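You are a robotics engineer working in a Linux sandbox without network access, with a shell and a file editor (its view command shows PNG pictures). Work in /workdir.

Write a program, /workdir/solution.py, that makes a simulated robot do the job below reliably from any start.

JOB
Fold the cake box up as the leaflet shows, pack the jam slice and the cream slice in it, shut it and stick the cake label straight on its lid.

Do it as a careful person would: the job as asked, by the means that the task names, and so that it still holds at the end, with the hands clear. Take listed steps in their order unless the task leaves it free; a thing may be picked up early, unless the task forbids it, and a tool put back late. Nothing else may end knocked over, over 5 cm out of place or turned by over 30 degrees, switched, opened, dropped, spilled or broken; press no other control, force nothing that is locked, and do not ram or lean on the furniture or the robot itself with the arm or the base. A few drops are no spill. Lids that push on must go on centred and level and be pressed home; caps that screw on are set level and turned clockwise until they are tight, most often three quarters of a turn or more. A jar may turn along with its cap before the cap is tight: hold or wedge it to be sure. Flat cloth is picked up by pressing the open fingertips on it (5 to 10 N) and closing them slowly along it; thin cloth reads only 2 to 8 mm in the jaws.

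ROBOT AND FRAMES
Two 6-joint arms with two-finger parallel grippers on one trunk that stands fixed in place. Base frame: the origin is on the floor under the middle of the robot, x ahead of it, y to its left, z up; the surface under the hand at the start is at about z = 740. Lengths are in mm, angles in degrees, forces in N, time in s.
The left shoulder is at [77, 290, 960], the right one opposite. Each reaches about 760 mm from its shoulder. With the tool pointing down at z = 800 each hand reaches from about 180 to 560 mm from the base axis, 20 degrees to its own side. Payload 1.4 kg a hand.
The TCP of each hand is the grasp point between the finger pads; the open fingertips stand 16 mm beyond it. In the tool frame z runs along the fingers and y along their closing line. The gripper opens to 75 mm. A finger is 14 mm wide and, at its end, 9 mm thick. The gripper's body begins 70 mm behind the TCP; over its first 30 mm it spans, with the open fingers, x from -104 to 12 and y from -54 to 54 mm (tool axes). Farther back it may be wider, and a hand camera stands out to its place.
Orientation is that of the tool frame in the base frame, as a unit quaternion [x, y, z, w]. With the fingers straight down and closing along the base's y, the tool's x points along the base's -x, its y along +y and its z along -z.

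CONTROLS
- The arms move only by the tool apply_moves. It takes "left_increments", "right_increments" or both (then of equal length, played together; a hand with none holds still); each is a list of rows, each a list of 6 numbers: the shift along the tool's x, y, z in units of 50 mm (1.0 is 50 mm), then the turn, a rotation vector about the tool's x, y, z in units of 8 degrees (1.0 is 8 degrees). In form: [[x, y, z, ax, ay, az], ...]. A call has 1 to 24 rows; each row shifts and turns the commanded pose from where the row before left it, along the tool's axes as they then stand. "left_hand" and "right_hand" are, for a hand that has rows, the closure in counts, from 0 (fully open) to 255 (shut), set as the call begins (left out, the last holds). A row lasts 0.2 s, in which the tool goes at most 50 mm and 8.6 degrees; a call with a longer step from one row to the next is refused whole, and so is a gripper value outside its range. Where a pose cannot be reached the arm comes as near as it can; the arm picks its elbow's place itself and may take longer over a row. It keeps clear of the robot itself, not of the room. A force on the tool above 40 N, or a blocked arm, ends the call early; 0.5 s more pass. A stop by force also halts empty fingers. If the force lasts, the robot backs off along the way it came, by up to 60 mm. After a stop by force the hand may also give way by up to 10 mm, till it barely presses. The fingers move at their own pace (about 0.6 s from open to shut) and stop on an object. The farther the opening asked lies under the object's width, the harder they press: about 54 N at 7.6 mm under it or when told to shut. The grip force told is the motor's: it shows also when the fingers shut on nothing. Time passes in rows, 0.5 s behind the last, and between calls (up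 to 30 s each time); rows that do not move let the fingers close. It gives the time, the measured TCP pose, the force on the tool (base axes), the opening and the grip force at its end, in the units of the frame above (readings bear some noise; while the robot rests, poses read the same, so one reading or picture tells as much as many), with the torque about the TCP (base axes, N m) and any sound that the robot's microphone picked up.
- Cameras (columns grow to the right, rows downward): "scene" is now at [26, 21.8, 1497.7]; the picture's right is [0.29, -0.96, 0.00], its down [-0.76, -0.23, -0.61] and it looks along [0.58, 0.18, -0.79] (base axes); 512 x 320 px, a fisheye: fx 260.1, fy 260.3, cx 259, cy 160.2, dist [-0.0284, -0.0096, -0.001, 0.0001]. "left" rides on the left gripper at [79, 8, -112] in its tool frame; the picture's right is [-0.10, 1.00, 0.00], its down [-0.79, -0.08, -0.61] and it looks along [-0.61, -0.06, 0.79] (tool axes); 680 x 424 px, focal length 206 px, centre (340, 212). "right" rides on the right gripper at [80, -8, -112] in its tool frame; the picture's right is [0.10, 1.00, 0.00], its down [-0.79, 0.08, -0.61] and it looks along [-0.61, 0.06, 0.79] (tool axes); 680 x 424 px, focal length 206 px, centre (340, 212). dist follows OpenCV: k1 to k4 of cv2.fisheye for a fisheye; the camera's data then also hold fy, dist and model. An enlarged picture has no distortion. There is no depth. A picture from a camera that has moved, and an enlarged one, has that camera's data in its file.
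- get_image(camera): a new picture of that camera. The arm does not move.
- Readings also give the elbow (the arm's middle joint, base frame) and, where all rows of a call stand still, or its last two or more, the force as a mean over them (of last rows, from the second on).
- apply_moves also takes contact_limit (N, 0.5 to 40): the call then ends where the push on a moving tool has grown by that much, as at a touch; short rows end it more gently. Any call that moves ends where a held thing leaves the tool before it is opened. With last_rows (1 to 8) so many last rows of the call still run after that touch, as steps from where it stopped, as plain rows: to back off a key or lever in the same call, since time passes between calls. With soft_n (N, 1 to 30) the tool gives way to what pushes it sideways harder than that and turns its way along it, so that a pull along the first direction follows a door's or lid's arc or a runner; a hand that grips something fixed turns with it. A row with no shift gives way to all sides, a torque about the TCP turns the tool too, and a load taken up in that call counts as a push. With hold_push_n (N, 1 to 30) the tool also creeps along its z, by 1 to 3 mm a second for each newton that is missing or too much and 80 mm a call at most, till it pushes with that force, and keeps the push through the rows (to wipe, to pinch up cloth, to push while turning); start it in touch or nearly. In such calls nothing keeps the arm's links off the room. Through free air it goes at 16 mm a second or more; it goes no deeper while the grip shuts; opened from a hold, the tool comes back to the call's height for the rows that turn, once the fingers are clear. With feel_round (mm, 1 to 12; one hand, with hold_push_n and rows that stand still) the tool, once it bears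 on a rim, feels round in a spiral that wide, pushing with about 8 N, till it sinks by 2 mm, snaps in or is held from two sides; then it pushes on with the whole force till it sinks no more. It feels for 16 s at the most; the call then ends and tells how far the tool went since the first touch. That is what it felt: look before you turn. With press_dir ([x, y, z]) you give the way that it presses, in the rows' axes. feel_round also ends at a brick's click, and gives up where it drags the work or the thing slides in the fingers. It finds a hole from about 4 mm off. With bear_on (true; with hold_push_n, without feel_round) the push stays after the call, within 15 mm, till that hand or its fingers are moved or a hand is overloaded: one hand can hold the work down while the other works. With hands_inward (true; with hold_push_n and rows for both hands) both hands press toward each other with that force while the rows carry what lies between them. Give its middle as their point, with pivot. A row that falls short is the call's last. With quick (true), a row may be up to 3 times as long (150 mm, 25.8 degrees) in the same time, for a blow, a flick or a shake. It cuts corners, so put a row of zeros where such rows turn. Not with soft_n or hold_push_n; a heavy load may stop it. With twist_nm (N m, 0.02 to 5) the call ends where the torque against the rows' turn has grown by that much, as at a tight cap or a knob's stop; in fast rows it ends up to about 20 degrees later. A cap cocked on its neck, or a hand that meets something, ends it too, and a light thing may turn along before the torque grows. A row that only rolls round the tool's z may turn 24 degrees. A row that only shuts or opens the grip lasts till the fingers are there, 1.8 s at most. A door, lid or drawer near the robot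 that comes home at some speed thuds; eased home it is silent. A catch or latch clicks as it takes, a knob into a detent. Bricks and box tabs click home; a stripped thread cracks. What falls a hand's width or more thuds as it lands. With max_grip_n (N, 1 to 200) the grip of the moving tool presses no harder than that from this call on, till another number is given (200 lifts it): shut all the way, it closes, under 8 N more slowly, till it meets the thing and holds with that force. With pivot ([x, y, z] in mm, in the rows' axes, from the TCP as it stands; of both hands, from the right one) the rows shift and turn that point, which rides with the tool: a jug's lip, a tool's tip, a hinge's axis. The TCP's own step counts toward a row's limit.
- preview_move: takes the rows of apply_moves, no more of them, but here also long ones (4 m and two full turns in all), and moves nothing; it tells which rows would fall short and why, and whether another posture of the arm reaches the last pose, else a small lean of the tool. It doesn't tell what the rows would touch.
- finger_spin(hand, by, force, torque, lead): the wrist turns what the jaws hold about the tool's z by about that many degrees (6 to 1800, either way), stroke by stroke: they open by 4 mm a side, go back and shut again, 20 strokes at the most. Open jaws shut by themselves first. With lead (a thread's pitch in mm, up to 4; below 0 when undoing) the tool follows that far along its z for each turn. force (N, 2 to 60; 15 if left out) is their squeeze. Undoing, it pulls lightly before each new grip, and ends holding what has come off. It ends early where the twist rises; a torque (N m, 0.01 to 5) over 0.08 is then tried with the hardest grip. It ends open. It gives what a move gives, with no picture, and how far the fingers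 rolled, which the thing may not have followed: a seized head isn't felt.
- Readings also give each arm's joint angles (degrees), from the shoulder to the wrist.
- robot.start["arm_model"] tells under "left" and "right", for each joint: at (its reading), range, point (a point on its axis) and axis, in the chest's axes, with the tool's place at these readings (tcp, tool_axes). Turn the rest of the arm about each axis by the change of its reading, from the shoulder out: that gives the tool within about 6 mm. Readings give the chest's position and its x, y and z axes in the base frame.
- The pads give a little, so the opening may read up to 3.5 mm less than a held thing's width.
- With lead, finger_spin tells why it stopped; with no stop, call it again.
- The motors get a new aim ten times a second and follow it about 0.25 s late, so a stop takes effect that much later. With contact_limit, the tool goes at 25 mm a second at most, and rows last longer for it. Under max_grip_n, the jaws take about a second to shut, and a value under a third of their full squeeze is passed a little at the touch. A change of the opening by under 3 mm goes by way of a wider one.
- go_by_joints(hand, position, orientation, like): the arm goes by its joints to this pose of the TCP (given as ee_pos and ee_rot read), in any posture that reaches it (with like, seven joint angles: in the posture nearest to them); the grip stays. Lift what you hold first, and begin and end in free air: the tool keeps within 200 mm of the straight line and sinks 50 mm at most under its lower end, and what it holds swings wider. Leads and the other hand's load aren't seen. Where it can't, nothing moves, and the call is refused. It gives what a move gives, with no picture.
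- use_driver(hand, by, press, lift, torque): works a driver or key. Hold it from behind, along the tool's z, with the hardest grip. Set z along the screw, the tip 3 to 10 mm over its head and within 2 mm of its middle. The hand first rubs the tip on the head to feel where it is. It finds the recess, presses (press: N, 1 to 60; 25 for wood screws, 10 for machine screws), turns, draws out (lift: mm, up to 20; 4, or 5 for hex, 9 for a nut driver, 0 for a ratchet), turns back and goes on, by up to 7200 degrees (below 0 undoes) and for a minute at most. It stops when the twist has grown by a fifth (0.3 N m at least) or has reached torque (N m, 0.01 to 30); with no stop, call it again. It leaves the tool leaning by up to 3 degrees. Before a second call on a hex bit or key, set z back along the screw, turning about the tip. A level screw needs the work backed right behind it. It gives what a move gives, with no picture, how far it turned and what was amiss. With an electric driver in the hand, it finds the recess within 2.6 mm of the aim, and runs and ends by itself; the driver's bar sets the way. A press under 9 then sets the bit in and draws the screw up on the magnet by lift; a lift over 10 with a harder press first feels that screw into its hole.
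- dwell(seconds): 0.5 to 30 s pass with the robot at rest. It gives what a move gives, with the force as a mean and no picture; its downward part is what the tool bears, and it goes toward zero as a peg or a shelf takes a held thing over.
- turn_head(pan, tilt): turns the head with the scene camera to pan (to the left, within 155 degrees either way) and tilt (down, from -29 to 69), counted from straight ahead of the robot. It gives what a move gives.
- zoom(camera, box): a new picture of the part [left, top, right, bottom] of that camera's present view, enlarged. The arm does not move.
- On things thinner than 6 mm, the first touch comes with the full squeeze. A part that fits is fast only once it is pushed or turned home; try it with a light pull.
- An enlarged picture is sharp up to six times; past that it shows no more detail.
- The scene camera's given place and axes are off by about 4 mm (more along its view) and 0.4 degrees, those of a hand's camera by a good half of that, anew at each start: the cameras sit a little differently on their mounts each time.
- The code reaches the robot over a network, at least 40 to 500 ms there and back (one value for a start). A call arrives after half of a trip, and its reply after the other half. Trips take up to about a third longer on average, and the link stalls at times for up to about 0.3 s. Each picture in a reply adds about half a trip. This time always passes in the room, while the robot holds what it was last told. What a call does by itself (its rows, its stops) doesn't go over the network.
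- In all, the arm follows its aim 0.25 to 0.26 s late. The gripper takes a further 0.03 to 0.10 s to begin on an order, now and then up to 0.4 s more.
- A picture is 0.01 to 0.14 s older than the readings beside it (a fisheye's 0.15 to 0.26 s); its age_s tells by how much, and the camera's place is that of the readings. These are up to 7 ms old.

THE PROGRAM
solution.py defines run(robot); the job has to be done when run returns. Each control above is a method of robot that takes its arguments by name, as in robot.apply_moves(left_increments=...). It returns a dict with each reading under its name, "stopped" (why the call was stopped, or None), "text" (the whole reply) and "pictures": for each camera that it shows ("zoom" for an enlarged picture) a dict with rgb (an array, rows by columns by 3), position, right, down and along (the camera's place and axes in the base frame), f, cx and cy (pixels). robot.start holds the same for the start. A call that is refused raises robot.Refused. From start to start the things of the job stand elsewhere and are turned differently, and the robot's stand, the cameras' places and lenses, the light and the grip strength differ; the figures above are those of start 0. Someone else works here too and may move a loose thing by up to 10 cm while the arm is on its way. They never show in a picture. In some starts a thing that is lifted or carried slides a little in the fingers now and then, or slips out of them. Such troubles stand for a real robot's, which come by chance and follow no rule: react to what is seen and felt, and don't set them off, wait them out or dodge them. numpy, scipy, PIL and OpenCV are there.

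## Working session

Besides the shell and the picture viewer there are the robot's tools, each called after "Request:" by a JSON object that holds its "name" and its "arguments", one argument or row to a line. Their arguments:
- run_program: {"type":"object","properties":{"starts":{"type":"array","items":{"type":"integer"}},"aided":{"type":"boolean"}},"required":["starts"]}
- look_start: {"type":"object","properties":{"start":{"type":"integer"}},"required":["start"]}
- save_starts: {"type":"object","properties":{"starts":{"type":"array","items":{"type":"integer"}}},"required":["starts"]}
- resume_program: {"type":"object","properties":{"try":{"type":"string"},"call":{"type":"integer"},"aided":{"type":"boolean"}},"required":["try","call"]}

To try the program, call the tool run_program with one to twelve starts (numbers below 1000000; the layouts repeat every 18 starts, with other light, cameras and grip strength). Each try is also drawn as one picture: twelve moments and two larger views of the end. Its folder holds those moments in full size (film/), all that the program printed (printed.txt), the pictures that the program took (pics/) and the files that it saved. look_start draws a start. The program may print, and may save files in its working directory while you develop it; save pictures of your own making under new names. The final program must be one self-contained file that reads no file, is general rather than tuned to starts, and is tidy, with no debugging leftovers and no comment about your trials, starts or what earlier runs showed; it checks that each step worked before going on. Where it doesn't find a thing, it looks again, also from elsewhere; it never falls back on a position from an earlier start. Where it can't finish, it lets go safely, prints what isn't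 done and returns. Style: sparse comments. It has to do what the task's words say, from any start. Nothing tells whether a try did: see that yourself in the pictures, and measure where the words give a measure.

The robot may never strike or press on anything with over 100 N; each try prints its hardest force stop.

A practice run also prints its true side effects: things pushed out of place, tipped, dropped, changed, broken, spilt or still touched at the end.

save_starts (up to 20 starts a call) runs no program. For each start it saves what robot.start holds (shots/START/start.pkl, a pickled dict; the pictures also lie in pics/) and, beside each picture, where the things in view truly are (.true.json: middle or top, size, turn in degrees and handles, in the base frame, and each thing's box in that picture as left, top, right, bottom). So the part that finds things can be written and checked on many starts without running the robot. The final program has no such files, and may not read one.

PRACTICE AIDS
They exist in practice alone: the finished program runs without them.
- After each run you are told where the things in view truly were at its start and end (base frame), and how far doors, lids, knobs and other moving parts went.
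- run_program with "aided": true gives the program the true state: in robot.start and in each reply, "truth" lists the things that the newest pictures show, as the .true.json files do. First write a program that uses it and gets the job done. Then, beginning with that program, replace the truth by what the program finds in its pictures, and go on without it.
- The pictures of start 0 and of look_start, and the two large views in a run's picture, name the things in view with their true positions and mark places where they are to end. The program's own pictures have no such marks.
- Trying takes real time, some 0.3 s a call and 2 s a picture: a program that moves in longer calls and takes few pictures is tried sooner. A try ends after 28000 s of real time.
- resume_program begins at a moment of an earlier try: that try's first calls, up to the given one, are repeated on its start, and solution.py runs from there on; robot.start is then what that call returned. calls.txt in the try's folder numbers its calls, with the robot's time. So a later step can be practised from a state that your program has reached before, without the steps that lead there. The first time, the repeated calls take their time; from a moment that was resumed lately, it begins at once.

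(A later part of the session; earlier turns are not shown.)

```bash
cd /workdir; cat dev/lib2.py; cat dev/card.py
```

```text
import numpy as np, cv2, time, pickle, re
from scipy.spatial.transform import Rotation as Rot
np.set_printoptions(precision=1, suppress=True, linewidth=200)
RESUME=None
HANDS=('left','right')
def V(*a): return np.array(a,float)
def norm(v): return float(np.sqrt(np.dot(v,v)))
def unit(v):
    v=np.asarray(v,float); return v/norm(v)
def cross(a,b): return np.array([a[1]*b[2]-a[2]*b[1],a[2]*b[0]-a[0]*b[2],a[0]*b[1]-a[1]*b[0]])
def expm(w): return cv2.Rodrigues(np.radians(np.asarray(w,float)))[0]
def logm(R): return np.degrees(Rot.from_matrix(R).as_rotvec())
def rot(axis,deg): return expm(unit(axis)*deg)
def sind(a): return np.sin(np.radians(a))
def cosd(a): return np.cos(np.radians(a))
X,Y,Z=np.eye(3)
DOWN=np.diag([-1.,1,-1])
def frame(z,x):
    z=unit(z); x=unit(np.asarray(x,float)-z*np.dot(x,z)); return np.column_stack([x,cross(z,x),z])
def tip(p,R,off=(0,0,16),F=None): return (np.asarray(p,float)-R@V(*off),R,F,off)
JP=V([60,300,919],[80,300,960],[80,300,1224],[325,300,1284],[364.5,300,1210],[325,300,1174.7])
JA=V([0,0,-1],[0,1,0],[0,1,0],[0,1,0],[1,0,0],[0,0,1])
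Q0=V(0,0,90,90,90,0); QLO=V(-148,-88,2,-88,2,-118); QHI=V(173,118,175,88,178,118)
KP=V(80,80,80,10,10,10)
def fk(h,q):
    m=V(1,1 if h=='left' else -1,1); pts=np.vstack([JP,(281,300,1043.7)])*m; ax=JA*(m if h=='left' else -m); R=DOWN
    for j in range(6):
        Q=expm(ax[j]*(q[j]-Q0[j])); o=pts[j].copy()
        pts[j:]=(pts[j:]-o)@Q.T+o; ax[j:]=ax[j:]@Q.T; R=Q@R
    p=pts[6]
    return p,R,np.vstack([np.cross(ax,p-pts[:6]).T,ax.T]),pts[:6]
def ik(h,p,R,q=None):
    q=V(10,35,90,50,90,10) if q is None else np.array(q,float)
    for _ in range(40):
        p0,R0,J,_=fk(h,q); e=np.r_[p-p0,200*np.radians(logm(R@R0.T))]; J[3:]*=200
        if np.abs(e).max()<.02: break
        d=np.degrees(np.linalg.solve(J.T@J+4*np.eye(6),J.T@e)); q=np.clip(q+d*min(1,20/np.abs(d).max()),QLO,QHI)
    return q,norm(e)
def joints(r,h): return np.delete(V(*r[h+'_joint angles']),2)
def proj(c,P):
    d=np.asarray(P,float)-c['position']; x,y,z=d@c['right'],d@c['down'],d@c['along']
    if c.get('model')=='fisheye':
        r=np.hypot(x,y)+1e-9; t=np.arctan2(r,z); k=c['dist']; td=t*(1+k[0]*t**2+k[1]*t**4+k[2]*t**6+k[3]*t**8)
        return np.stack([c['cx']+c['f']*td*x/r,c['cy']+c['fy']*td*y/r],-1)
    return np.stack([c['cx']+c['f']*x/z,c['cy']+c['f']*y/z],-1)
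STD=('clock','left_','right_','chest','head pan','left joints','right joints')
class Bot:
    strict=True
    def __init__(s,robot):
        s.r=robot; s.last=s.reply=robot.start; s.n=0; s.log={}; s.mem={}; s.hist=[]
        s.off={h:np.zeros(6) for h in HANDS}
        s.cmd={h:s.read(h) for h in HANDS}; s.aim=dict(s.cmd)
        if RESUME:
            s.n,s.log=RESUME[0],pickle.loads(bytes.fromhex(RESUME[1])); s.cmd,s.aim,s.off,s.mem=pickle.loads(s.log[s.n])
    def call(s,name,**kw):
        r=getattr(s.r,name)(**kw); s.n+=1
        if 'left_ee_pos' in r: s.last=r
        s.reply=r
        ex=[l for l in r['text'].split('\n') if not l.startswith(STD) and l!='taken' and 'times; it has' not in l]
        if 'commanded pose is now the measured' in r['text']: s.cmd={h:s.read(h) for h in HANDS}
        elif 'out of reach' in r['text']: s.cmd.update({h:s.read(h) for h in HANDS if h+'_increments' in kw})
        ex=[l[:200] for l in ex if not l.startswith('stops so far')]
        if ex: print(f'  [{s.n}]',ex)
        s.hist.append((s.n,name,kw,dict(s.cmd),{k:v for k,v in r.items() if k not in('pictures',)},{k:{a:b for a,b in v.items() if a!='rgb'} for k,v in r.get('pictures',{}).items()}))
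        s.save()
        return r
    def dump(s):
        pickle.dump(s.hist,open('hist.pkl','wb')); pickle.dump(s.log,open('state.pkl','wb'))
    def save(s):
        s.log[s.n]=pickle.dumps((s.cmd,s.aim,s.off,s.mem))
    def read(s,h):
        return np.array(s.last[h+'_ee_pos']),Rot.from_quat(s.last[h+'_ee_rot']).as_matrix()
    def q(s,h): return joints(s.last,h)
    def shift(s,h,sign,p,R,F=None,off=(0,0,16)):
        q,_=ik(h,p,R,s.q(h)); a,A,J,_=fk(h,q); dq=sign*s.off[h]
        if F is not None: dq=dq+np.degrees(J.T@np.r_[F,cross(R@V(*off),F)]/1000/KP)
        b,B=fk(h,q+dq)[:2]
        return p+b-a,B@A.T@R
    def pose(s,h): return s.shift(h,1,*s.read(h))
    def at(s,h,off=(0,0,16)):
        p,R=s.pose(h); return p+R@V(*off)
    def path(s,left=None,right=None,step=48,turn=8.5,hold=0,raw=False,**kw):
        """way points per hand; a bare number among them sets the length of the rows from there on"""
        T={}; pace={}
        for h,way in zip(HANDS,(left,right)):
            for w in way or ():
                if np.isscalar(w): pace[len(T.get(h,()))]=w
                else: T.setdefault(h,[]).append(w)
        if not raw:
            if hasattr(type(s.r),'physical'): s.r.physical(s.aim,T,kw)
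            for h,t in T.items(): s.aim[h]=t[-1]
            T={h:[s.shift(h,-1,*w) for w in t] for h,t in T.items()}
        poses={h:[s.cmd[h]] for h in T}
        for k in range(max(map(len,T.values()))):
            step=pace.get(k,step); legs={h:(*poses[h][-1],*t[min(k,len(t)-1)]) for h,t in T.items()}
            n=int(max(max(norm(p-p0)/step,norm(logm(R0.T@R))/turn) for p0,R0,p,R in legs.values()))+1
            for h,(p0,R0,p,R) in legs.items(): poses[h]+=[(p0+(p-p0)*i/n,R0@expm(logm(R0.T@R)*i/n)) for i in range(1,n+1)]
        poses={h:t+t[-1:]*hold for h,t in poses.items()}; N=len(poses[h])-1
        for i in range(0,N,24):
            part={h:t[i:i+25] for h,t in poses.items()}; s.cmd.update({h:t[-1] for h,t in part.items()}); before=dict(s.cmd)
            r=s.call('apply_moves',**{h+'_increments':[[*map(float,R0.T@(p-p0)/50),*map(float,logm(R0.T@R)/8)] for (p0,R0),(p,R) in zip(t,t[1:])] for h,t in part.items()},**kw)
            if 'left the tool' in r['text']:
                done=i+int(re.search(r'row (\d+)',r['text'])[1])
                return s.path(**{h:poses[h][min(done,N):] if h in T else [before[h]] for h in HANDS},raw=True,**kw)
            if r['stopped'] or 'out of reach' in r['text']: raise RuntimeError('cut short')
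        return s.last
    def move(s,left=None,right=None,**kw):
        return s.path(None if left is None else [left],None if right is None else [right],**kw)
    def still(s,hands,n=1,**kw):
        return s.call('apply_moves',**{h+'_increments':[[0.]*6]*n for h in hands},**kw)
    def grip(s,h,gap,n=1,**kw):
        return s.still([h],n,**{h+'_hand':int(round(np.clip(255*(1-gap/75),0,255)))},**kw)
    def settle(s,*hands,n=2,tol=.7):
        for _ in range(n):
            T={}
            for h in hands:
                p,R=s.pose(h); dp=s.aim[h][0]-p; w=logm(s.aim[h][1]@R.T)
                if norm(dp)>tol or norm(w)>tol: T[h]=(s.cmd[h][0]+dp,expm(w)@s.cmd[h][1])
            if not T: break
            s.move(**T,raw=True)
    def expect(s,*touch,**A): s.mem.setdefault('A',{}).update(A); s.mem['touch']=touch
    def local(s,p): return s.mem['B'].T@(p-s.mem['O']) if 'O' in s.mem else p
    def show(s,tag='',hands=HANDS,off=(0,0,16)):
        for h in hands:
            p,R=s.read(h); pc,Rc=s.cmd[h]; B=s.mem.get('B',np.eye(3)); Rt=B.T@s.pose(h)[1]
            print(f'[{s.n}]',tag,h[0],s.local(s.at(h,off)),'lean',np.degrees(np.arctan2(-Rt[:2,2],-Rt[2,2])),'err',B.T@(p-pc),B.T@logm(R@Rc.T),'F',B.T@V(*s.last[h+'_force']),'q',np.round(s.q(h)).astype(int),'gap',s.last[h+'_finger_gap'],s.last[h+'_gripper_force'])
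    def pic(s,cam): return s.call('get_image',camera=cam)['pictures'][cam]
    def zoom(s,cam,c,P,half):
        u,v=proj(c,P); H,W=c['rgb'].shape[:2]
        u=np.clip(u,half,W-half); v=np.clip(v,half,H-half)
        return s.call('zoom',camera=cam,box=[int(u-half),int(v-half),int(u+half),int(v+half)])['pictures']['zoom']
    def truth(s):
        return {t['name'].replace('cake box ',''):t for t in s.reply.get('truth',[])}
    def angles(s,tag=''):
        T=s.truth(); b=T.get('cake box',{})
        print(f'[{s.n}]',tag,b.get('centre'),b.get('yaw'),b.get('tilt'),{''.join(w[0] for w in n.split()):int(t['now']) for n,t in sorted(T.items()) if 'now' in t})
def run(robot):
    b=Bot(robot)
    try: main(b)
    finally: b.dump()
def mirror(half): return half+[(-u,v) for u,v in half[::-1]]
def panel_table():
    notch=[(10.5*sind(a),-98+10.5*cosd(a)) for a in(0,45,90)]
    corner=[(51.3+22*cosd(a),212.1+22*sind(a)) for a in(0,30,60,90)]
    ear=[(83.3,48.6),(121,48.6),(125.2,53),(125.2,81),(100,95.5),(83.3,97)]
    wing=[(77.3,100.5),(84,101.6),(90.7,104.1),(100.7,111.6),(121.4,138.3),(121.4,167.8),(77.3,182.6)]
    T={'base':(None,None,None,mirror([(85.6,-46),(85.6,46)])),
       'fw':('base',(0,-46),(0,-1),mirror(notch+[(83.3,-98),(83.3,-46)])),
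       'bw':('base',(0,46),(0,1),mirror([(83.3,46),(83.3,98)])),
       'l':('bw',(0,98),(0,1),mirror([(77.3,98),(77.3,187.6)])),
       'tf':('l',(0,187.6),(0,1),mirror([(73.3,187.6)]+corner))}
    for n,s in(('r',1),('l',-1)):
        for name,parent,u,poly in(('fe','fw',83.3,[(u,-v) for u,v in ear]),('be','bw',83.3,ear),('lw','l',77.3,wing),
                ('ow','base',85.6,[(85.6,-47),(137.9,-47),(137.9,47),(85.6,47)]),
                ('wt',n+'ow',137.9,[(137.9,-44.2),(142.6,-44),(142.6,44),(137.9,44.2)]),
                ('iw',n+'wt',142.6,[(142.6,-44),(193.3,-41.2),(193.3,41.2),(142.6,44)])):
            T[n+name]=(parent,(s*u,0),(s,0),[(s*a,c) for a,c in poly])
    return T
PANELS=panel_table()
def fold(A):
    """turn and shift of every panel in the box's frame, for the hinge angles A"""
    F={}
    for name,(parent,at,out,_) in PANELS.items():
        if parent is None: F[name]=(np.eye(3),Z*.75); continue
        R,t=F[parent]; Q=expm(V(out[1],-out[0],0)*A.get(name,0)); h=V(*at,0); F[name]=(R@Q,t+R@(h-Q@h))
    return F
```

```bash
cd /workdir; cat dev/s1.py; cat dev/s2.py; cat dev/e37.py
```

```text
SIDE={'right':1,'left':-1}; OTHER={'left':'right','right':'left'}
def where(b):
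    t=b.truth()['cake box']; O=V(*t['centre'][:2],740)
    if 'd' not in b.mem: b.mem['d']=(b.mem['O']-O,b.mem['B']@rot(Z,-t['yaw']))
    O=O+b.mem['d'][0]; B=b.mem['d'][1]@rot(Z,t['yaw']); b.mem.update(O=O,B=B)
    return O,B,lambda u,v,z:O+B@V(u,v,z)
def ang(b,*names):
    T={''.join(w[0] for w in n.split()):t['now'] for n,t in b.truth().items() if 'now' in t}
    K=b.mem.setdefault('ang',{}); K.update(T)
    return [K.get(n,0)+(0 if n in T else .001) for n in names]
def load(b,h,I=(0,0,16)):
    q=ik(h,*b.read(h),b.q(h))[0]; qc=ik(h,*b.cmd[h],q)[0]; p,R,J,_=fk(h,q); w=np.linalg.solve(J.T,KP*np.radians(qc-q)*1000)
    return w[:3],w[3:]-cross(R@V(*I),w[:3])
def st(b,t,h,I,*names):
    c=b.truth().get('cake box',{}); print(b.n,int(b.last['clock']),t,*[f'{n}={a:.0f}'+'?'*(abs(a*10-round(a*10))>.005) for n,a in zip(names,ang(b,*names))],'|',*[int(x) for x in c.get('centre',())[:2]],c.get('yaw'),c.get('tilt') or '',np.round(b.local(b.at(h,I))).astype(int),np.round(b.mem['B'].T@load(b,h,I)[0]).astype(int))
def cnt(gap): return int(round(255*(1-gap/75)))
def go(b,h,*way,gap=None,**kw):
    if gap is not None: kw[h+'_hand']=cnt(gap)
    return b.path(**{h:way},**kw)
def park(b,*hs): b.move(**{h:(V(260,-SIDE[h]*300,930),DOWN) for h in hs})
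def pin(b,h,P,R,N,I):
    go(b,h,tip(P+Z*70,R,I),35,tip(P+Z*6,R,I),gap=0); b.settle(h,n=1)
    go(b,h,15,tip(P,R,I,-Z*4),tip(P,R,I,-Z*N)); b.mem['pin',h]=(P,R,I)
def unpin(b,h,up=80):
    P,R,I=b.mem['pin',h]; go(b,h,25,tip(P,R,I,-Z*3),tip(P+Z*8,R,I),45,tip(P+Z*up,R,I))
def arcfn(H,o,cam):
    R0=frame(-Z,cam); ax=cross(Z,o); I=(0,-8*np.sign(R0[:,1]@o),16)
    def f(a,r,dz=0,lean=-3,P=0,N=0,F=0):
        d=o*cosd(a)+Z*sind(a); n=Z*cosd(a)-o*sind(a)
        return tip(H+d*r+Z*dz,rot(ax,lean)@R0,I,-d*P-Z*N+n*F)
    f.I=I
    return f
def lift(b,h,f,L,top=45,P=5):
    go(b,h,f(0,L+8,65),35,f(0,L+8,5),gap=0); b.settle(h)
    go(b,h,8,f(0,L+8,0,-3,0,5),f(0,L,0,-3,3,5),*[f(0,L,0,-3,P+1,4)]*2,5,*[f(a,L,0,-3,P) for a in(6,12,20,30,45) if a<=top])
def shift_slice(b,name,to,yaw2,h='left'):
    t=b.truth()[name]; P=V(*t['centre'][:2],745)+b.mem.get('d',[0])[0]; yaw=(t['yaw']+135)%180-135
    R=rot(Z,yaw)@DOWN; R2=rot(Z,yaw2)@DOWN; Q=V(*to,745)
    go(b,h,tip(P+Z*70,R),tip(P+Z*30,R),gap=75); b.settle(h,n=1); go(b,h,15,tip(P,R)); b.grip(h,0,1,max_grip_n=8)
    go(b,h,35,tip(P+Z*50,R),tip(Q+Z*50,R2),tip(Q+Z*8,R2),tip(Q,R2),hold=1); b.grip(h,75,1,max_grip_n=200); go(b,h,tip(Q+Z*80,R2))
def sideflap(b,h,v=-18):
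    O,B,W=where(b); U,Vv=B[:,0],B[:,1]; s=SIDE[h]; g=OTHER[h]; nm=[h[0]+n for n in('ow','wt','iw')]; b.expect(*nm)
    b.move(**{h:tip(W(s*215,v,110),frame(-Z,-Vv)),g:tip(W(s*20,v,110),rot(Vv,-s*30)@frame(-Z,-Vv))})
    pin(b,g,W(s*100,v,1.5),rot(Vv,-s*48)@frame(-Z,-Vv),11,(0,8*s,16))
    f=arcfn(W(s*138,v,0),s*U,-Vv); lift(b,h,f,55.3,top=20)
    go(b,h,8,*[f(*p) for p in((32,55,-3,0,3,0,1),(42,55,-3,0,2,0,1),(42,52,0,30,1,0,1),(42,48,0,50,1,0,2),(42,34,0,50,3,0,3),(45,21,0,50,4,0,4),(60,20,0,50,1,0,5))]); st(b,60,h,f.I,*nm)
    go(b,h,8,*[f(*p) for p in((80,20,0,48,0,0,5),(100,22,0,45,0,0,5),(120,24,0,42,0,0,5),(140,25,0,42,0,0,5),(155,25,0,42,0,0,6))]); st(b,155,h,f.I,*nm)
    go(b,h,15,f(140,28,0,42),f(110,32,0,38),f(70,45,0,30),30,f(65,90,0,20)); b.expect(**{nm[1]:78,nm[2]:4}); unpin(b,g); st(b,'flap',h,f.I,*nm)
def carry(b,h,s,O2,yaw2,n=8):
    O,B,W=where(b); yaw=np.degrees(np.arctan2(B[1,0],B[0,0])); L=frame(-Z,-Y); G=V(s*141,0,28); b.expect('riw','liw')
    def f(t,dz=0):
        Bt=rot(Z,yaw+(yaw2-yaw)*t); return tip(O+(V(*O2,740)-O)*t+Bt@G+Z*dz,Bt@L)
    go(b,h,f(0,44),f(0,32),gap=45); b.settle(h,n=1); go(b,h,15,f(0)); b.grip(h,0,1,max_grip_n=20); b.mem.update(O=V(*O2,740),B=rot(Z,yaw2)); b.expect(*PANELS)
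    go(b,h,35,*[f(t/n) for t in range(1,n+1)],turn=7,hold=1); b.grip(h,45,1,max_grip_n=200); b.expect(); go(b,h,f(1,55)); st(b,'carried',h,(0,0,16))
def front(b):
    O,B,W=where(b); U,Vv=B[:,0],B[:,1]; h='right'; nm=('fw','lfe','rfe'); f=arcfn(W(-22,-46,0),-Vv,-U); R=rot(U,-35)@frame(-Z,-U); b.expect('fw')
    b.move(left=tip(W(-22,40,100),R),right=f(0,60,90))
    pin(b,'left',W(-22,22,1.5),R,16,(0,8,16)); lift(b,h,f,52,P=7)
    go(b,h,8,*[f(*p) for p in((60,52,-3,0,4,0,1),(75,52,-8,8,2,0,3),(95,40,0,20,1,0,5),(120,38,0,30,0,0,6),(145,36,0,33,0,0,7),(168,36,2,33,0,10))]); st(b,168,h,f.I,*nm)
    go(b,h,15,f(160,36,2,33,0,5),f(130,38,0,30),f(85,42,0,20),30,f(75,80,0,10)); b.expect(fw=80,lfe=-20,rfe=-20); unpin(b,'left'); st(b,'front',h,f.I,*nm)
def back(b):
    O,B,W=where(b); U,Vv=B[:,0],B[:,1]; nm=('fw','bw','l','tf'); h='left'; I=(0,0,16)
    g=arcfn(W(-22,187.6,0),Vv,-U); R=lambda lean:rot(U,lean)@frame(-Z,-U); b.expect('tf')
    b.move(left=g(0,55,65),right=tip(W(-22,-10,85),R(20)))
    pin(b,'right',W(-22,138,1.5),R(35),16,(0,-8,16)); lift(b,h,g,46.4,P=7)
    go(b,h,8,*[g(*p) for p in((60,46,-2,0,4,0,1),(75,46,-6,8,2,0,3),(95,37,0,20,1,0,5),(115,35,0,30,0,0,7))]); st(b,115,h,g.I,*nm)
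    go(b,h,12,g(80,38,0,25),g(45,44,0,25),25,g(40,80,5,25)); unpin(b,'right'); b.expect(tf=64)
    pin(b,'right',W(-22,-8,1.5),R(27),16,(0,-8,16)); b.expect('tf','l')
    def z(be,th,ps,P=0,Ft=0,d=22):
        e=lambda a:Vv*cosd(a)+Z*sind(a)
        return tip(W(-22,46,.7)+52*e(be)+89.6*e(th)+d*e(ps),R(ps-90),F=-P*e(th)+Ft*e(th+90))
    go(b,h,z(0,0,62,d=62),gap=24); b.settle(h,n=1); go(b,h,15,z(0,0,62)); b.grip(h,0,1,max_grip_n=35); st(b,'grip',h,I,*nm)
    for way in(((15,22,55,-2,1),(35,47,70,-2,1),(55,70,80,-2,1),(68,82,82,-1,1)),((55,55,75,-1,0),(35,20,55,0,-1),(30,0,45,3,-1),(45,-5,45,6)),((65,8,45,7),(90,30,55,8)),((110,50,68,9),(130,70,82,10)),((142,77,86,13),)):
        go(b,h,18,*[z(*p) for p in way],turn=7); st(b,way[-1][:3],h,I,*nm)
    go(b,h,18,z(135,72,82,6),z(115,58,72,3),z(85,42,65),z(70,35,65)); b.grip(h,30,1,max_grip_n=200); go(b,h,z(70,35,65,d=70)); b.expect(bw=70,l=-35,tf=34); unpin(b,'right'); st(b,'back',h,I,*nm)
def holder(b,h,u=45,v=-18,lean=22,N=10):
    O,B,W=where(b); U,Vv=B[:,0],B[:,1]; s=SIDE[h]; b.expect()
    pin(b,h,W(s*u,v,1.5),rot(Vv,s*lean)@rot(U,14)@frame(-Z,-Vv),N,(0,-8*s,16))
def clamp(b,h,u=141,z=24,gap=30,v=-8,N=3,lean=10):
    O,B,W=where(b); U,Vv=B[:,0],B[:,1]; s=SIDE[h]; R=frame(-Z,-Vv); P=W(s*u,v,z); b.expect(h[0]+'iw',h[0]+'ow',h[0]+'wt')
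    go(b,h,tip(P+Z*65,R),tip(P+Z*36,R),gap=gap); b.settle(h,n=1); go(b,h,15,tip(P,R))
    b.grip(h,0,1,max_grip_n=25); Q=rot(Vv,s*lean); go(b,h,tip(P-Z*z+Q@Z*z,Q@R,F=-Z*N)); b.mem['clamp',h]=(P,R,gap)
def unclamp(b,h):
    P,R,gap=b.mem['clamp',h]; b.expect(h[0]+'iw',h[0]+'ow',h[0]+'wt'); go(b,h,tip(P,R)); b.grip(h,gap,1,max_grip_n=200); go(b,h,tip(P+Z*70,R))
def ear(b,h,t,top=150):
    O,B,W=where(b); U,Vv=B[:,0],B[:,1]; s=SIDE[h]; nm=('fw',h[0]+'fe') if t<0 else('bw',h[0]+'be',h[0]+'lw','l')
    def e(wall,a,up=0,yaw=None,r=33,z=25,N=0):
        d=Vv*t*cosd(wall)+Z*sind(wall); n=Z*cosd(wall)-Vv*t*sind(wall)
        P=W(s*83.3,t*46,.7)+d*z+(s*U*cosd(a)+n*sind(a))*r
        y=a if yaw is None else yaw; o=s*U*cosd(y)-t*Vv*sind(y); R=rot(cross(Z,o),28*(t>0))@frame(-Z,t*o)
        return tip(P-R[:,2]*up,R,F=-Z*N)
    w,a0=(79,-11) if t<0 else(71,-8); I=(0,0,16); b.expect(**{nm[0]:w,nm[1]:a0})
    k=dict(yaw=max(a0,14)) if t<0 else {}; gap=36 if t<0 else 22
    go(b,h,e(w,a0,up=65,**k),e(w,a0,up=28,**k),gap=gap); b.settle(h,n=1); go(b,h,15,e(w,a0,**k)); b.expect(*nm[:2],**{nm[0]:90})
    go(b,h,10,e(w,14) if t<0 else e(88,0)); b.grip(h,0,1,max_grip_n=8); st(b,'grip',h,I,*nm)
    go(b,h,12,*[e(90,a,N=1.5) for a in(45,90,120,top)]); st(b,top,h,I,*nm); go(b,h,15,e(90,120),e(90,88))
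    b.grip(h,24,1,max_grip_n=200); b.expect(*nm[:2],**{nm[0]:78,nm[1]:80}); go(b,h,20,e(88,85,up=60)); st(b,'ear',h,I,*nm)
def side(b,h,held=False,then=None):
    O,B,W=where(b); U,Vv=B[:,0],B[:,1]; s=SIDE[h]; nm=('fw','bw')+tuple(h[0]+n for n in('fe','be','ow','wt','iw'))
    def f(u,z,lean,gap,P=0,N=0): return tip(W(s*u,-4,z),rot(Vv,s*lean)@rot(U,16)@frame(-Z,-Vv),(0,-s*gap/2,16),-s*U*P-Z*N)
    I=(0,-s*37.5,16); b.expect(*nm[4:])
    def p(al,lean,up=0):
        Q=rot(Vv,-s*lean); return tip(W(s*(85.6+53*cosd(al)),-8,53*sind(al))+Q@Z*(24+up),Q@rot(U,0 if held else 12)@frame(-Z,-Vv))
    if not held:
        go(b,h,p(0,-6,65),p(0,-6,36),gap=30); b.settle(h,n=1); go(b,h,15,p(0,-6)); b.grip(h,0,1,max_grip_n=25)
    b.expect(*nm[2:]); go(b,h,12,p(0,0),p(20,5),p(40,10),p(58,12)); st(b,'pull',h,(0,0,16),*nm); go(b,h,15,p(40,12),p(25,12)); b.grip(h,30,1,max_grip_n=200)
    go(b,h,25,p(25,0,25),f(172,75,0,75)); go(b,h,25,f(170,50,0,75),gap=75)
    if then: then(); O,B,W=where(b); U,Vv=B[:,0],B[:,1]; b.expect(*nm[2:])
    go(b,h,25,f(150,8,0,75)); st(b,'free',h,I,*nm)
    def a(al,P): return f(86.3+52.3*cosd(al),52.3*sind(al)-11,0,75,P,-1)
    go(b,h,7,a(22,0),a(22,4),a(40,4),a(58,3),a(75,2)); st(b,75,h,I,*nm)
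    go(b,h,8,f(92,42,0,75,1),f(88,42,20,75),f(88,43,45,75)); st(b,'tilt',h,I,*nm)
    go(b,h,f(88,43,45,40),gap=40,hold=1); go(b,h,8,f(88,40,0,40,0,1),f(88,26,0,40,0,2),f(88,3,0,40,0,4),hold=1); st(b,'down',h,(0,-s*20,16),*nm); n0=b.n
    for gap in(28,18,11):
        go(b,h,4,f(87,3,0,gap,0,2),gap=gap,hold=2); st(b,gap,h,(0,-s*gap/2,16),*nm)
    for force in(5,8,3):
        if any('click' in e[4]['text'] for e in b.hist if e[0]>n0): break
        go(b,h,5,f(87,13,0,11),gap=11); b.grip(h,0,1,max_grip_n=force); st(b,'pinch',h,(0,-s*3,16),*nm); print('   gap',b.last[h+'_finger_gap'],b.last[h+'_gripper_force'])
        go(b,h,4,f(86.5,3,0,6,0,8+force),hold=6); st(b,'slide',h,(0,-s*3,16),*nm); go(b,h,f(86.5,3,0,6,0,1))
    b.grip(h,18,1,max_grip_n=200); b.expect(*nm[2:],**{n:90 for n in nm[2:]}); go(b,h,20,f(92,40,0,18),40,f(92,90,0,18)); st(b,'side',h,I,*nm)
def aside(b,h): go(b,h,(V(320,-SIDE[h]*230,900),DOWN))
def hold_front(b,h,w0=80,u=48,lean=35):
    O,B,W=where(b); U,Vv=B[:,0],B[:,1]; s=SIDE[h]; b.expect('fw')
    def f(w,out=0,N=0):
        R=rot(U,90-w)@rot(Vv,s*lean)@frame(-Z,s*U)
        return tip(W(s*u,-46-28*cosd(w),28*sind(w))-R[:,2]*out+Z*out*.3,R,F=-Z*N)
    go(b,h,f(w0,65),f(w0,32),gap=30); b.settle(h,n=1); go(b,h,15,f(w0)); b.grip(h,0,1,max_grip_n=30)
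    go(b,h,10,f(w0,0,4),f(93,0,5),f(91,0,3),turn=4); b.expect(fw=90); b.mem['front',h]=[f(90),f(88,35),f(88,70)]
def free_front(b,h):
    w=b.mem['front',h]; b.expect('fw'); go(b,h,w[0]); b.grip(h,24,1,max_grip_n=200); go(b,h,25,*w[1:])
def tuckpose(b,h,u=45,side=20):
    O,B,W=where(b); U,Vv=B[:,0],B[:,1]; s=SIDE[h]; e=lambda a:Vv*cosd(a)+Z*sind(a)
    def z(be,th,ps,P=0,Ft=0,d=22,out=0):
        R=rot(U,ps-90)@rot(Vv,s*side)@frame(-Z,s*U)
        return tip(W(s*u,46,.7)+52*e(be)+89.6*e(th)+d*e(ps)-R[:,2]*out,R,F=-P*e(th)+Ft*e(th+90))
    return z
def crease(b,h,H,o,n,R,a0,top,names,r=30,gap=36):
    """fold the flap that points along o from its hinge H toward n, the panel ending between the jaws"""
    I=(0,0,16); c=lambda a,k,back=0:tip(H+r*(o*cosd(a)+n*sind(a))-n*k-R[:,2]*back,R)
    go(b,h,c(a0-25,gap/2+8,50),30,c(a0-25,gap/2+8),gap=gap); b.settle(h,n=1)
    go(b,h,10,*[c(a,gap/2+8) for a in(20,45,70)],c(95,gap/2+9)); st(b,95,h,I,*names)
    go(b,h,10,tip(H-o*16+n*3,R),tip(H-o*32,R)); b.settle(h,n=1); st(b,'in',h,I,*names)
    b.grip(h,32*np.tan(np.radians(180-top))+1.5,2); st(b,top,h,I,*names)
def uncrease(b,h,H,o,n,R,names,gap=36):
    go(b,h,12,tip(H-o*25,R),tip(H+o*8+n*3,R),30,tip(H+o*45+n*3-R[:,2]*20,R),gap=gap); st(b,'out',h,(0,0,16),*names)
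def wingargs(b,h):
    O,B,W=where(b); U,Vv=B[:,0],B[:,1]; s=SIDE[h]
    return W(s*77.3,46,102),s*U,-Vv,rot(Vv,s*55)@frame(-Z,s*U)
def need(b,**lim):
    for n,(lo,hi) in lim.items():
        a=ang(b,n)[0]
        if not lo<=a<=hi and not hasattr(type(b.r),'physical'): park(b,*HANDS); raise RuntimeError(f'{n}={a}')
def resync(b,*hs):
    for h in hs:
        p,R=b.cmd[h]; b.call('go_by_joints',hand=h,position=[*map(float,p)],orientation=[*map(float,Rot.from_matrix(R).as_quat())],like=list(b.last[h+'_joint angles'])); b.cmd[h]=(p,R)
def shut(b,h,top=140,u=20):
    O,B,W=where(b); U,Vv=B[:,0],B[:,1]; s=SIDE[h]; g=OTHER[h]; I=(0,0,16); nm=('fw','bw','l','tf','llw','rlw'); e=lambda a:Vv*cosd(a)+Z*sind(a); H=W(s*u,46,52.7)
    def f(phi,along,depth,lean,gap,side=20,N=0,back=0):
        R=rot(U,lean)@rot(Vv,s*side)@frame(-Z,s*U); P=H+e(90+phi)*along+e(180+phi)*depth
        return tip(P+e(180+lean)*gap/2-R[:,2]*back,R,F=-Z*N)
    b.expect('tf','l'); G=36
    def c(a,k=G+8,lean=0,back=0): return f(0,89.6+30*cosd(a),30*sind(a)-k,lean,G,back=back)
    go(b,h,c(-15,back=35),30,c(-15),gap=G); b.settle(h,n=1)
    go(b,h,10,c(20),c(45),c(70,lean=-5),c(95,G+9,-10)); st(b,95,h,I,*nm)
    go(b,h,10,f(0,72,-5,-15,G),f(0,58,-4,-15,G)); b.settle(h,n=1); st(b,'in',h,I,*nm)
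    G=2*32*sind(90-top/2)+1.5; go(b,h,5,f(0,58,-1,-15,G),gap=G,hold=2); st(b,top,h,I,*nm); b.expect('tf','l','llw','rlw',tf=top)
    uncrease(b,g,*wingargs(b,g),nm); go(b,g,(V(300,-SIDE[g]*300,930),DOWN))
    for phi in(15,30,45,60,70):
        go(b,h,10,f(phi,58,-1,phi-15-phi/14,G,N=4),turn=6); b.expect('tf','l','llw','rlw',l=phi); st(b,phi,h,I,*nm)
    O,B,W=where(b); U,Vv=B[:,0],B[:,1]; H=W(s*u,46,52.7)
    for phi,lean,G in((71,32,28),(72,15,36),(73,0,52)):
        go(b,h,6,f(phi,58,-1,lean,G,N=4),gap=G,turn=5); st(b,(phi,lean),h,I,*nm)
    b.expect('tf','l',l=88,tf=90)
    for phi,N in((82,5),(90,6),(91,10)):
        go(b,h,6,f(phi,58,-1,-8,G,N=N),hold=2); st(b,(phi,N),h,I,*nm)
    go(b,h,6,f(88,58,-1,-8,G),f(80,58,-4,-8,G),30,f(80,58,-4,-8,G,back=60)); st(b,'shut',h,I,*nm)
def ears_down(b,h,N=12):
    O,B,W=where(b); U,Vv=B[:,0],B[:,1]; s=SIDE[h]; R=rot(Vv,s*27)@frame(-Z,s*U); nm=('fw','bw',h[0]+'fe',h[0]+'be'); I=(0,0,16); b.expect(*nm[2:])
    P=lambda u,z,N=0:tip(W(s*u,2,z),R,F=-Z*N)
    go(b,h,P(80,95),P(88,60),gap=44); b.settle(h); go(b,h,8,P(88,49,3),P(88,48,6),hold=1); st(b,'land',h,I,*nm)
    for gap,u,z in((36,82,46),(28,73,43),(20,63,41)): go(b,h,8,P(u,z,8),gap=gap,hold=1); st(b,gap,h,I,*nm)
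    go(b,h,P(63,41,N)); b.expect(*nm[2:],fw=90,bw=90); b.mem['pin',h]=(W(s*70,2,44),R,I)
def main(b):
    holder(b,'left'); side(b,'right',True,lambda:(unpin(b,'left'),ears_down(b,'left'))); unpin(b,'left'); aside(b,'left'); resync(b,*HANDS); need(b,row=(85,95),riw=(80,110))
    holder(b,'right',u=38); side(b,'left'); unpin(b,'right'); aside(b,'left'); resync(b,*HANDS); need(b,low=(85,95),liw=(80,110)); print('TRAY',b.n)
    lid(b)
def lid(b):
    I=(0,0,16); nm=('fw','bw','l','tf','llw','rlw'); b.expect(fw=83,bw=83,l=-46,tf=35,**{s+n:90 for s in'lr' for n in('ow','wt','iw','fe','be')})
    O,B,W=where(b); U,Vv=B[:,0],B[:,1]; h='right'; R=frame(-Z,-Vv); b.expect('rwt','row','riw')
    aside(b,h); hold_front(b,'left',83); st(b,'front',h,I,*nm); z=tuckpose(b,h); b.expect('tf','l')
    go(b,h,z(83,37,100,out=75),z(83,37,100,out=45),gap=70); b.settle(h,n=1); go(b,h,15,z(83,37,100,d=18)); b.grip(h,0,1,max_grip_n=30); st(b,'grip',h,I,*nm)
    for p in((90,45,100,1),(91,70,100,1),(92,92,100,2,2)):
        go(b,h,15,z(*p)); st(b,p,h,I,*nm)
    b.settle(h,n=1); b.expect(bw=90,l=0,tf=10); free_front(b,'left'); go(b,'left',tip(W(-170,-30,110),wingargs(b,'left')[3])); st(b,'free',h,I,*nm); b.expect('llw','l'); a=wingargs(b,'left')
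    crease(b,'left',*a,0,160,nm); uncrease(b,'left',*a,nm); b.expect('tf',llw=82)
    b.grip(h,30,1,max_grip_n=200); go(b,h,z(90,90,100,out=50)); st(b,'let go',h,I,*nm); go(b,h,tip(W(170,-30,130),wingargs(b,h)[3])); b.expect('tf','l',bw=83,l=-9,tf=25)
    h='left'; z=tuckpose(b,h); go(b,h,tip(W(-130,30,215),z(83,74,100)[1]),z(83,74,100,out=45),gap=60); b.settle(h,n=1); go(b,h,15,z(83,74,100,d=18)); b.grip(h,0,1,max_grip_n=30); st(b,'grip',h,I,*nm)
    go(b,h,15,z(90,90,100,4,1)); b.settle(h,n=1); b.expect('rlw','l',bw=90,l=0,tf=10); st(b,'up',h,I,*nm)
    crease(b,'right',*wingargs(b,'right'),0,160,nm); b.expect('tf',rlw=160); b.grip(h,30,1,max_grip_n=200); go(b,h,z(90,90,100,out=40)); b.expect(tf=25)
    shut(b,h); park(b,*HANDS); b.pic('scene'); b.angles()
```

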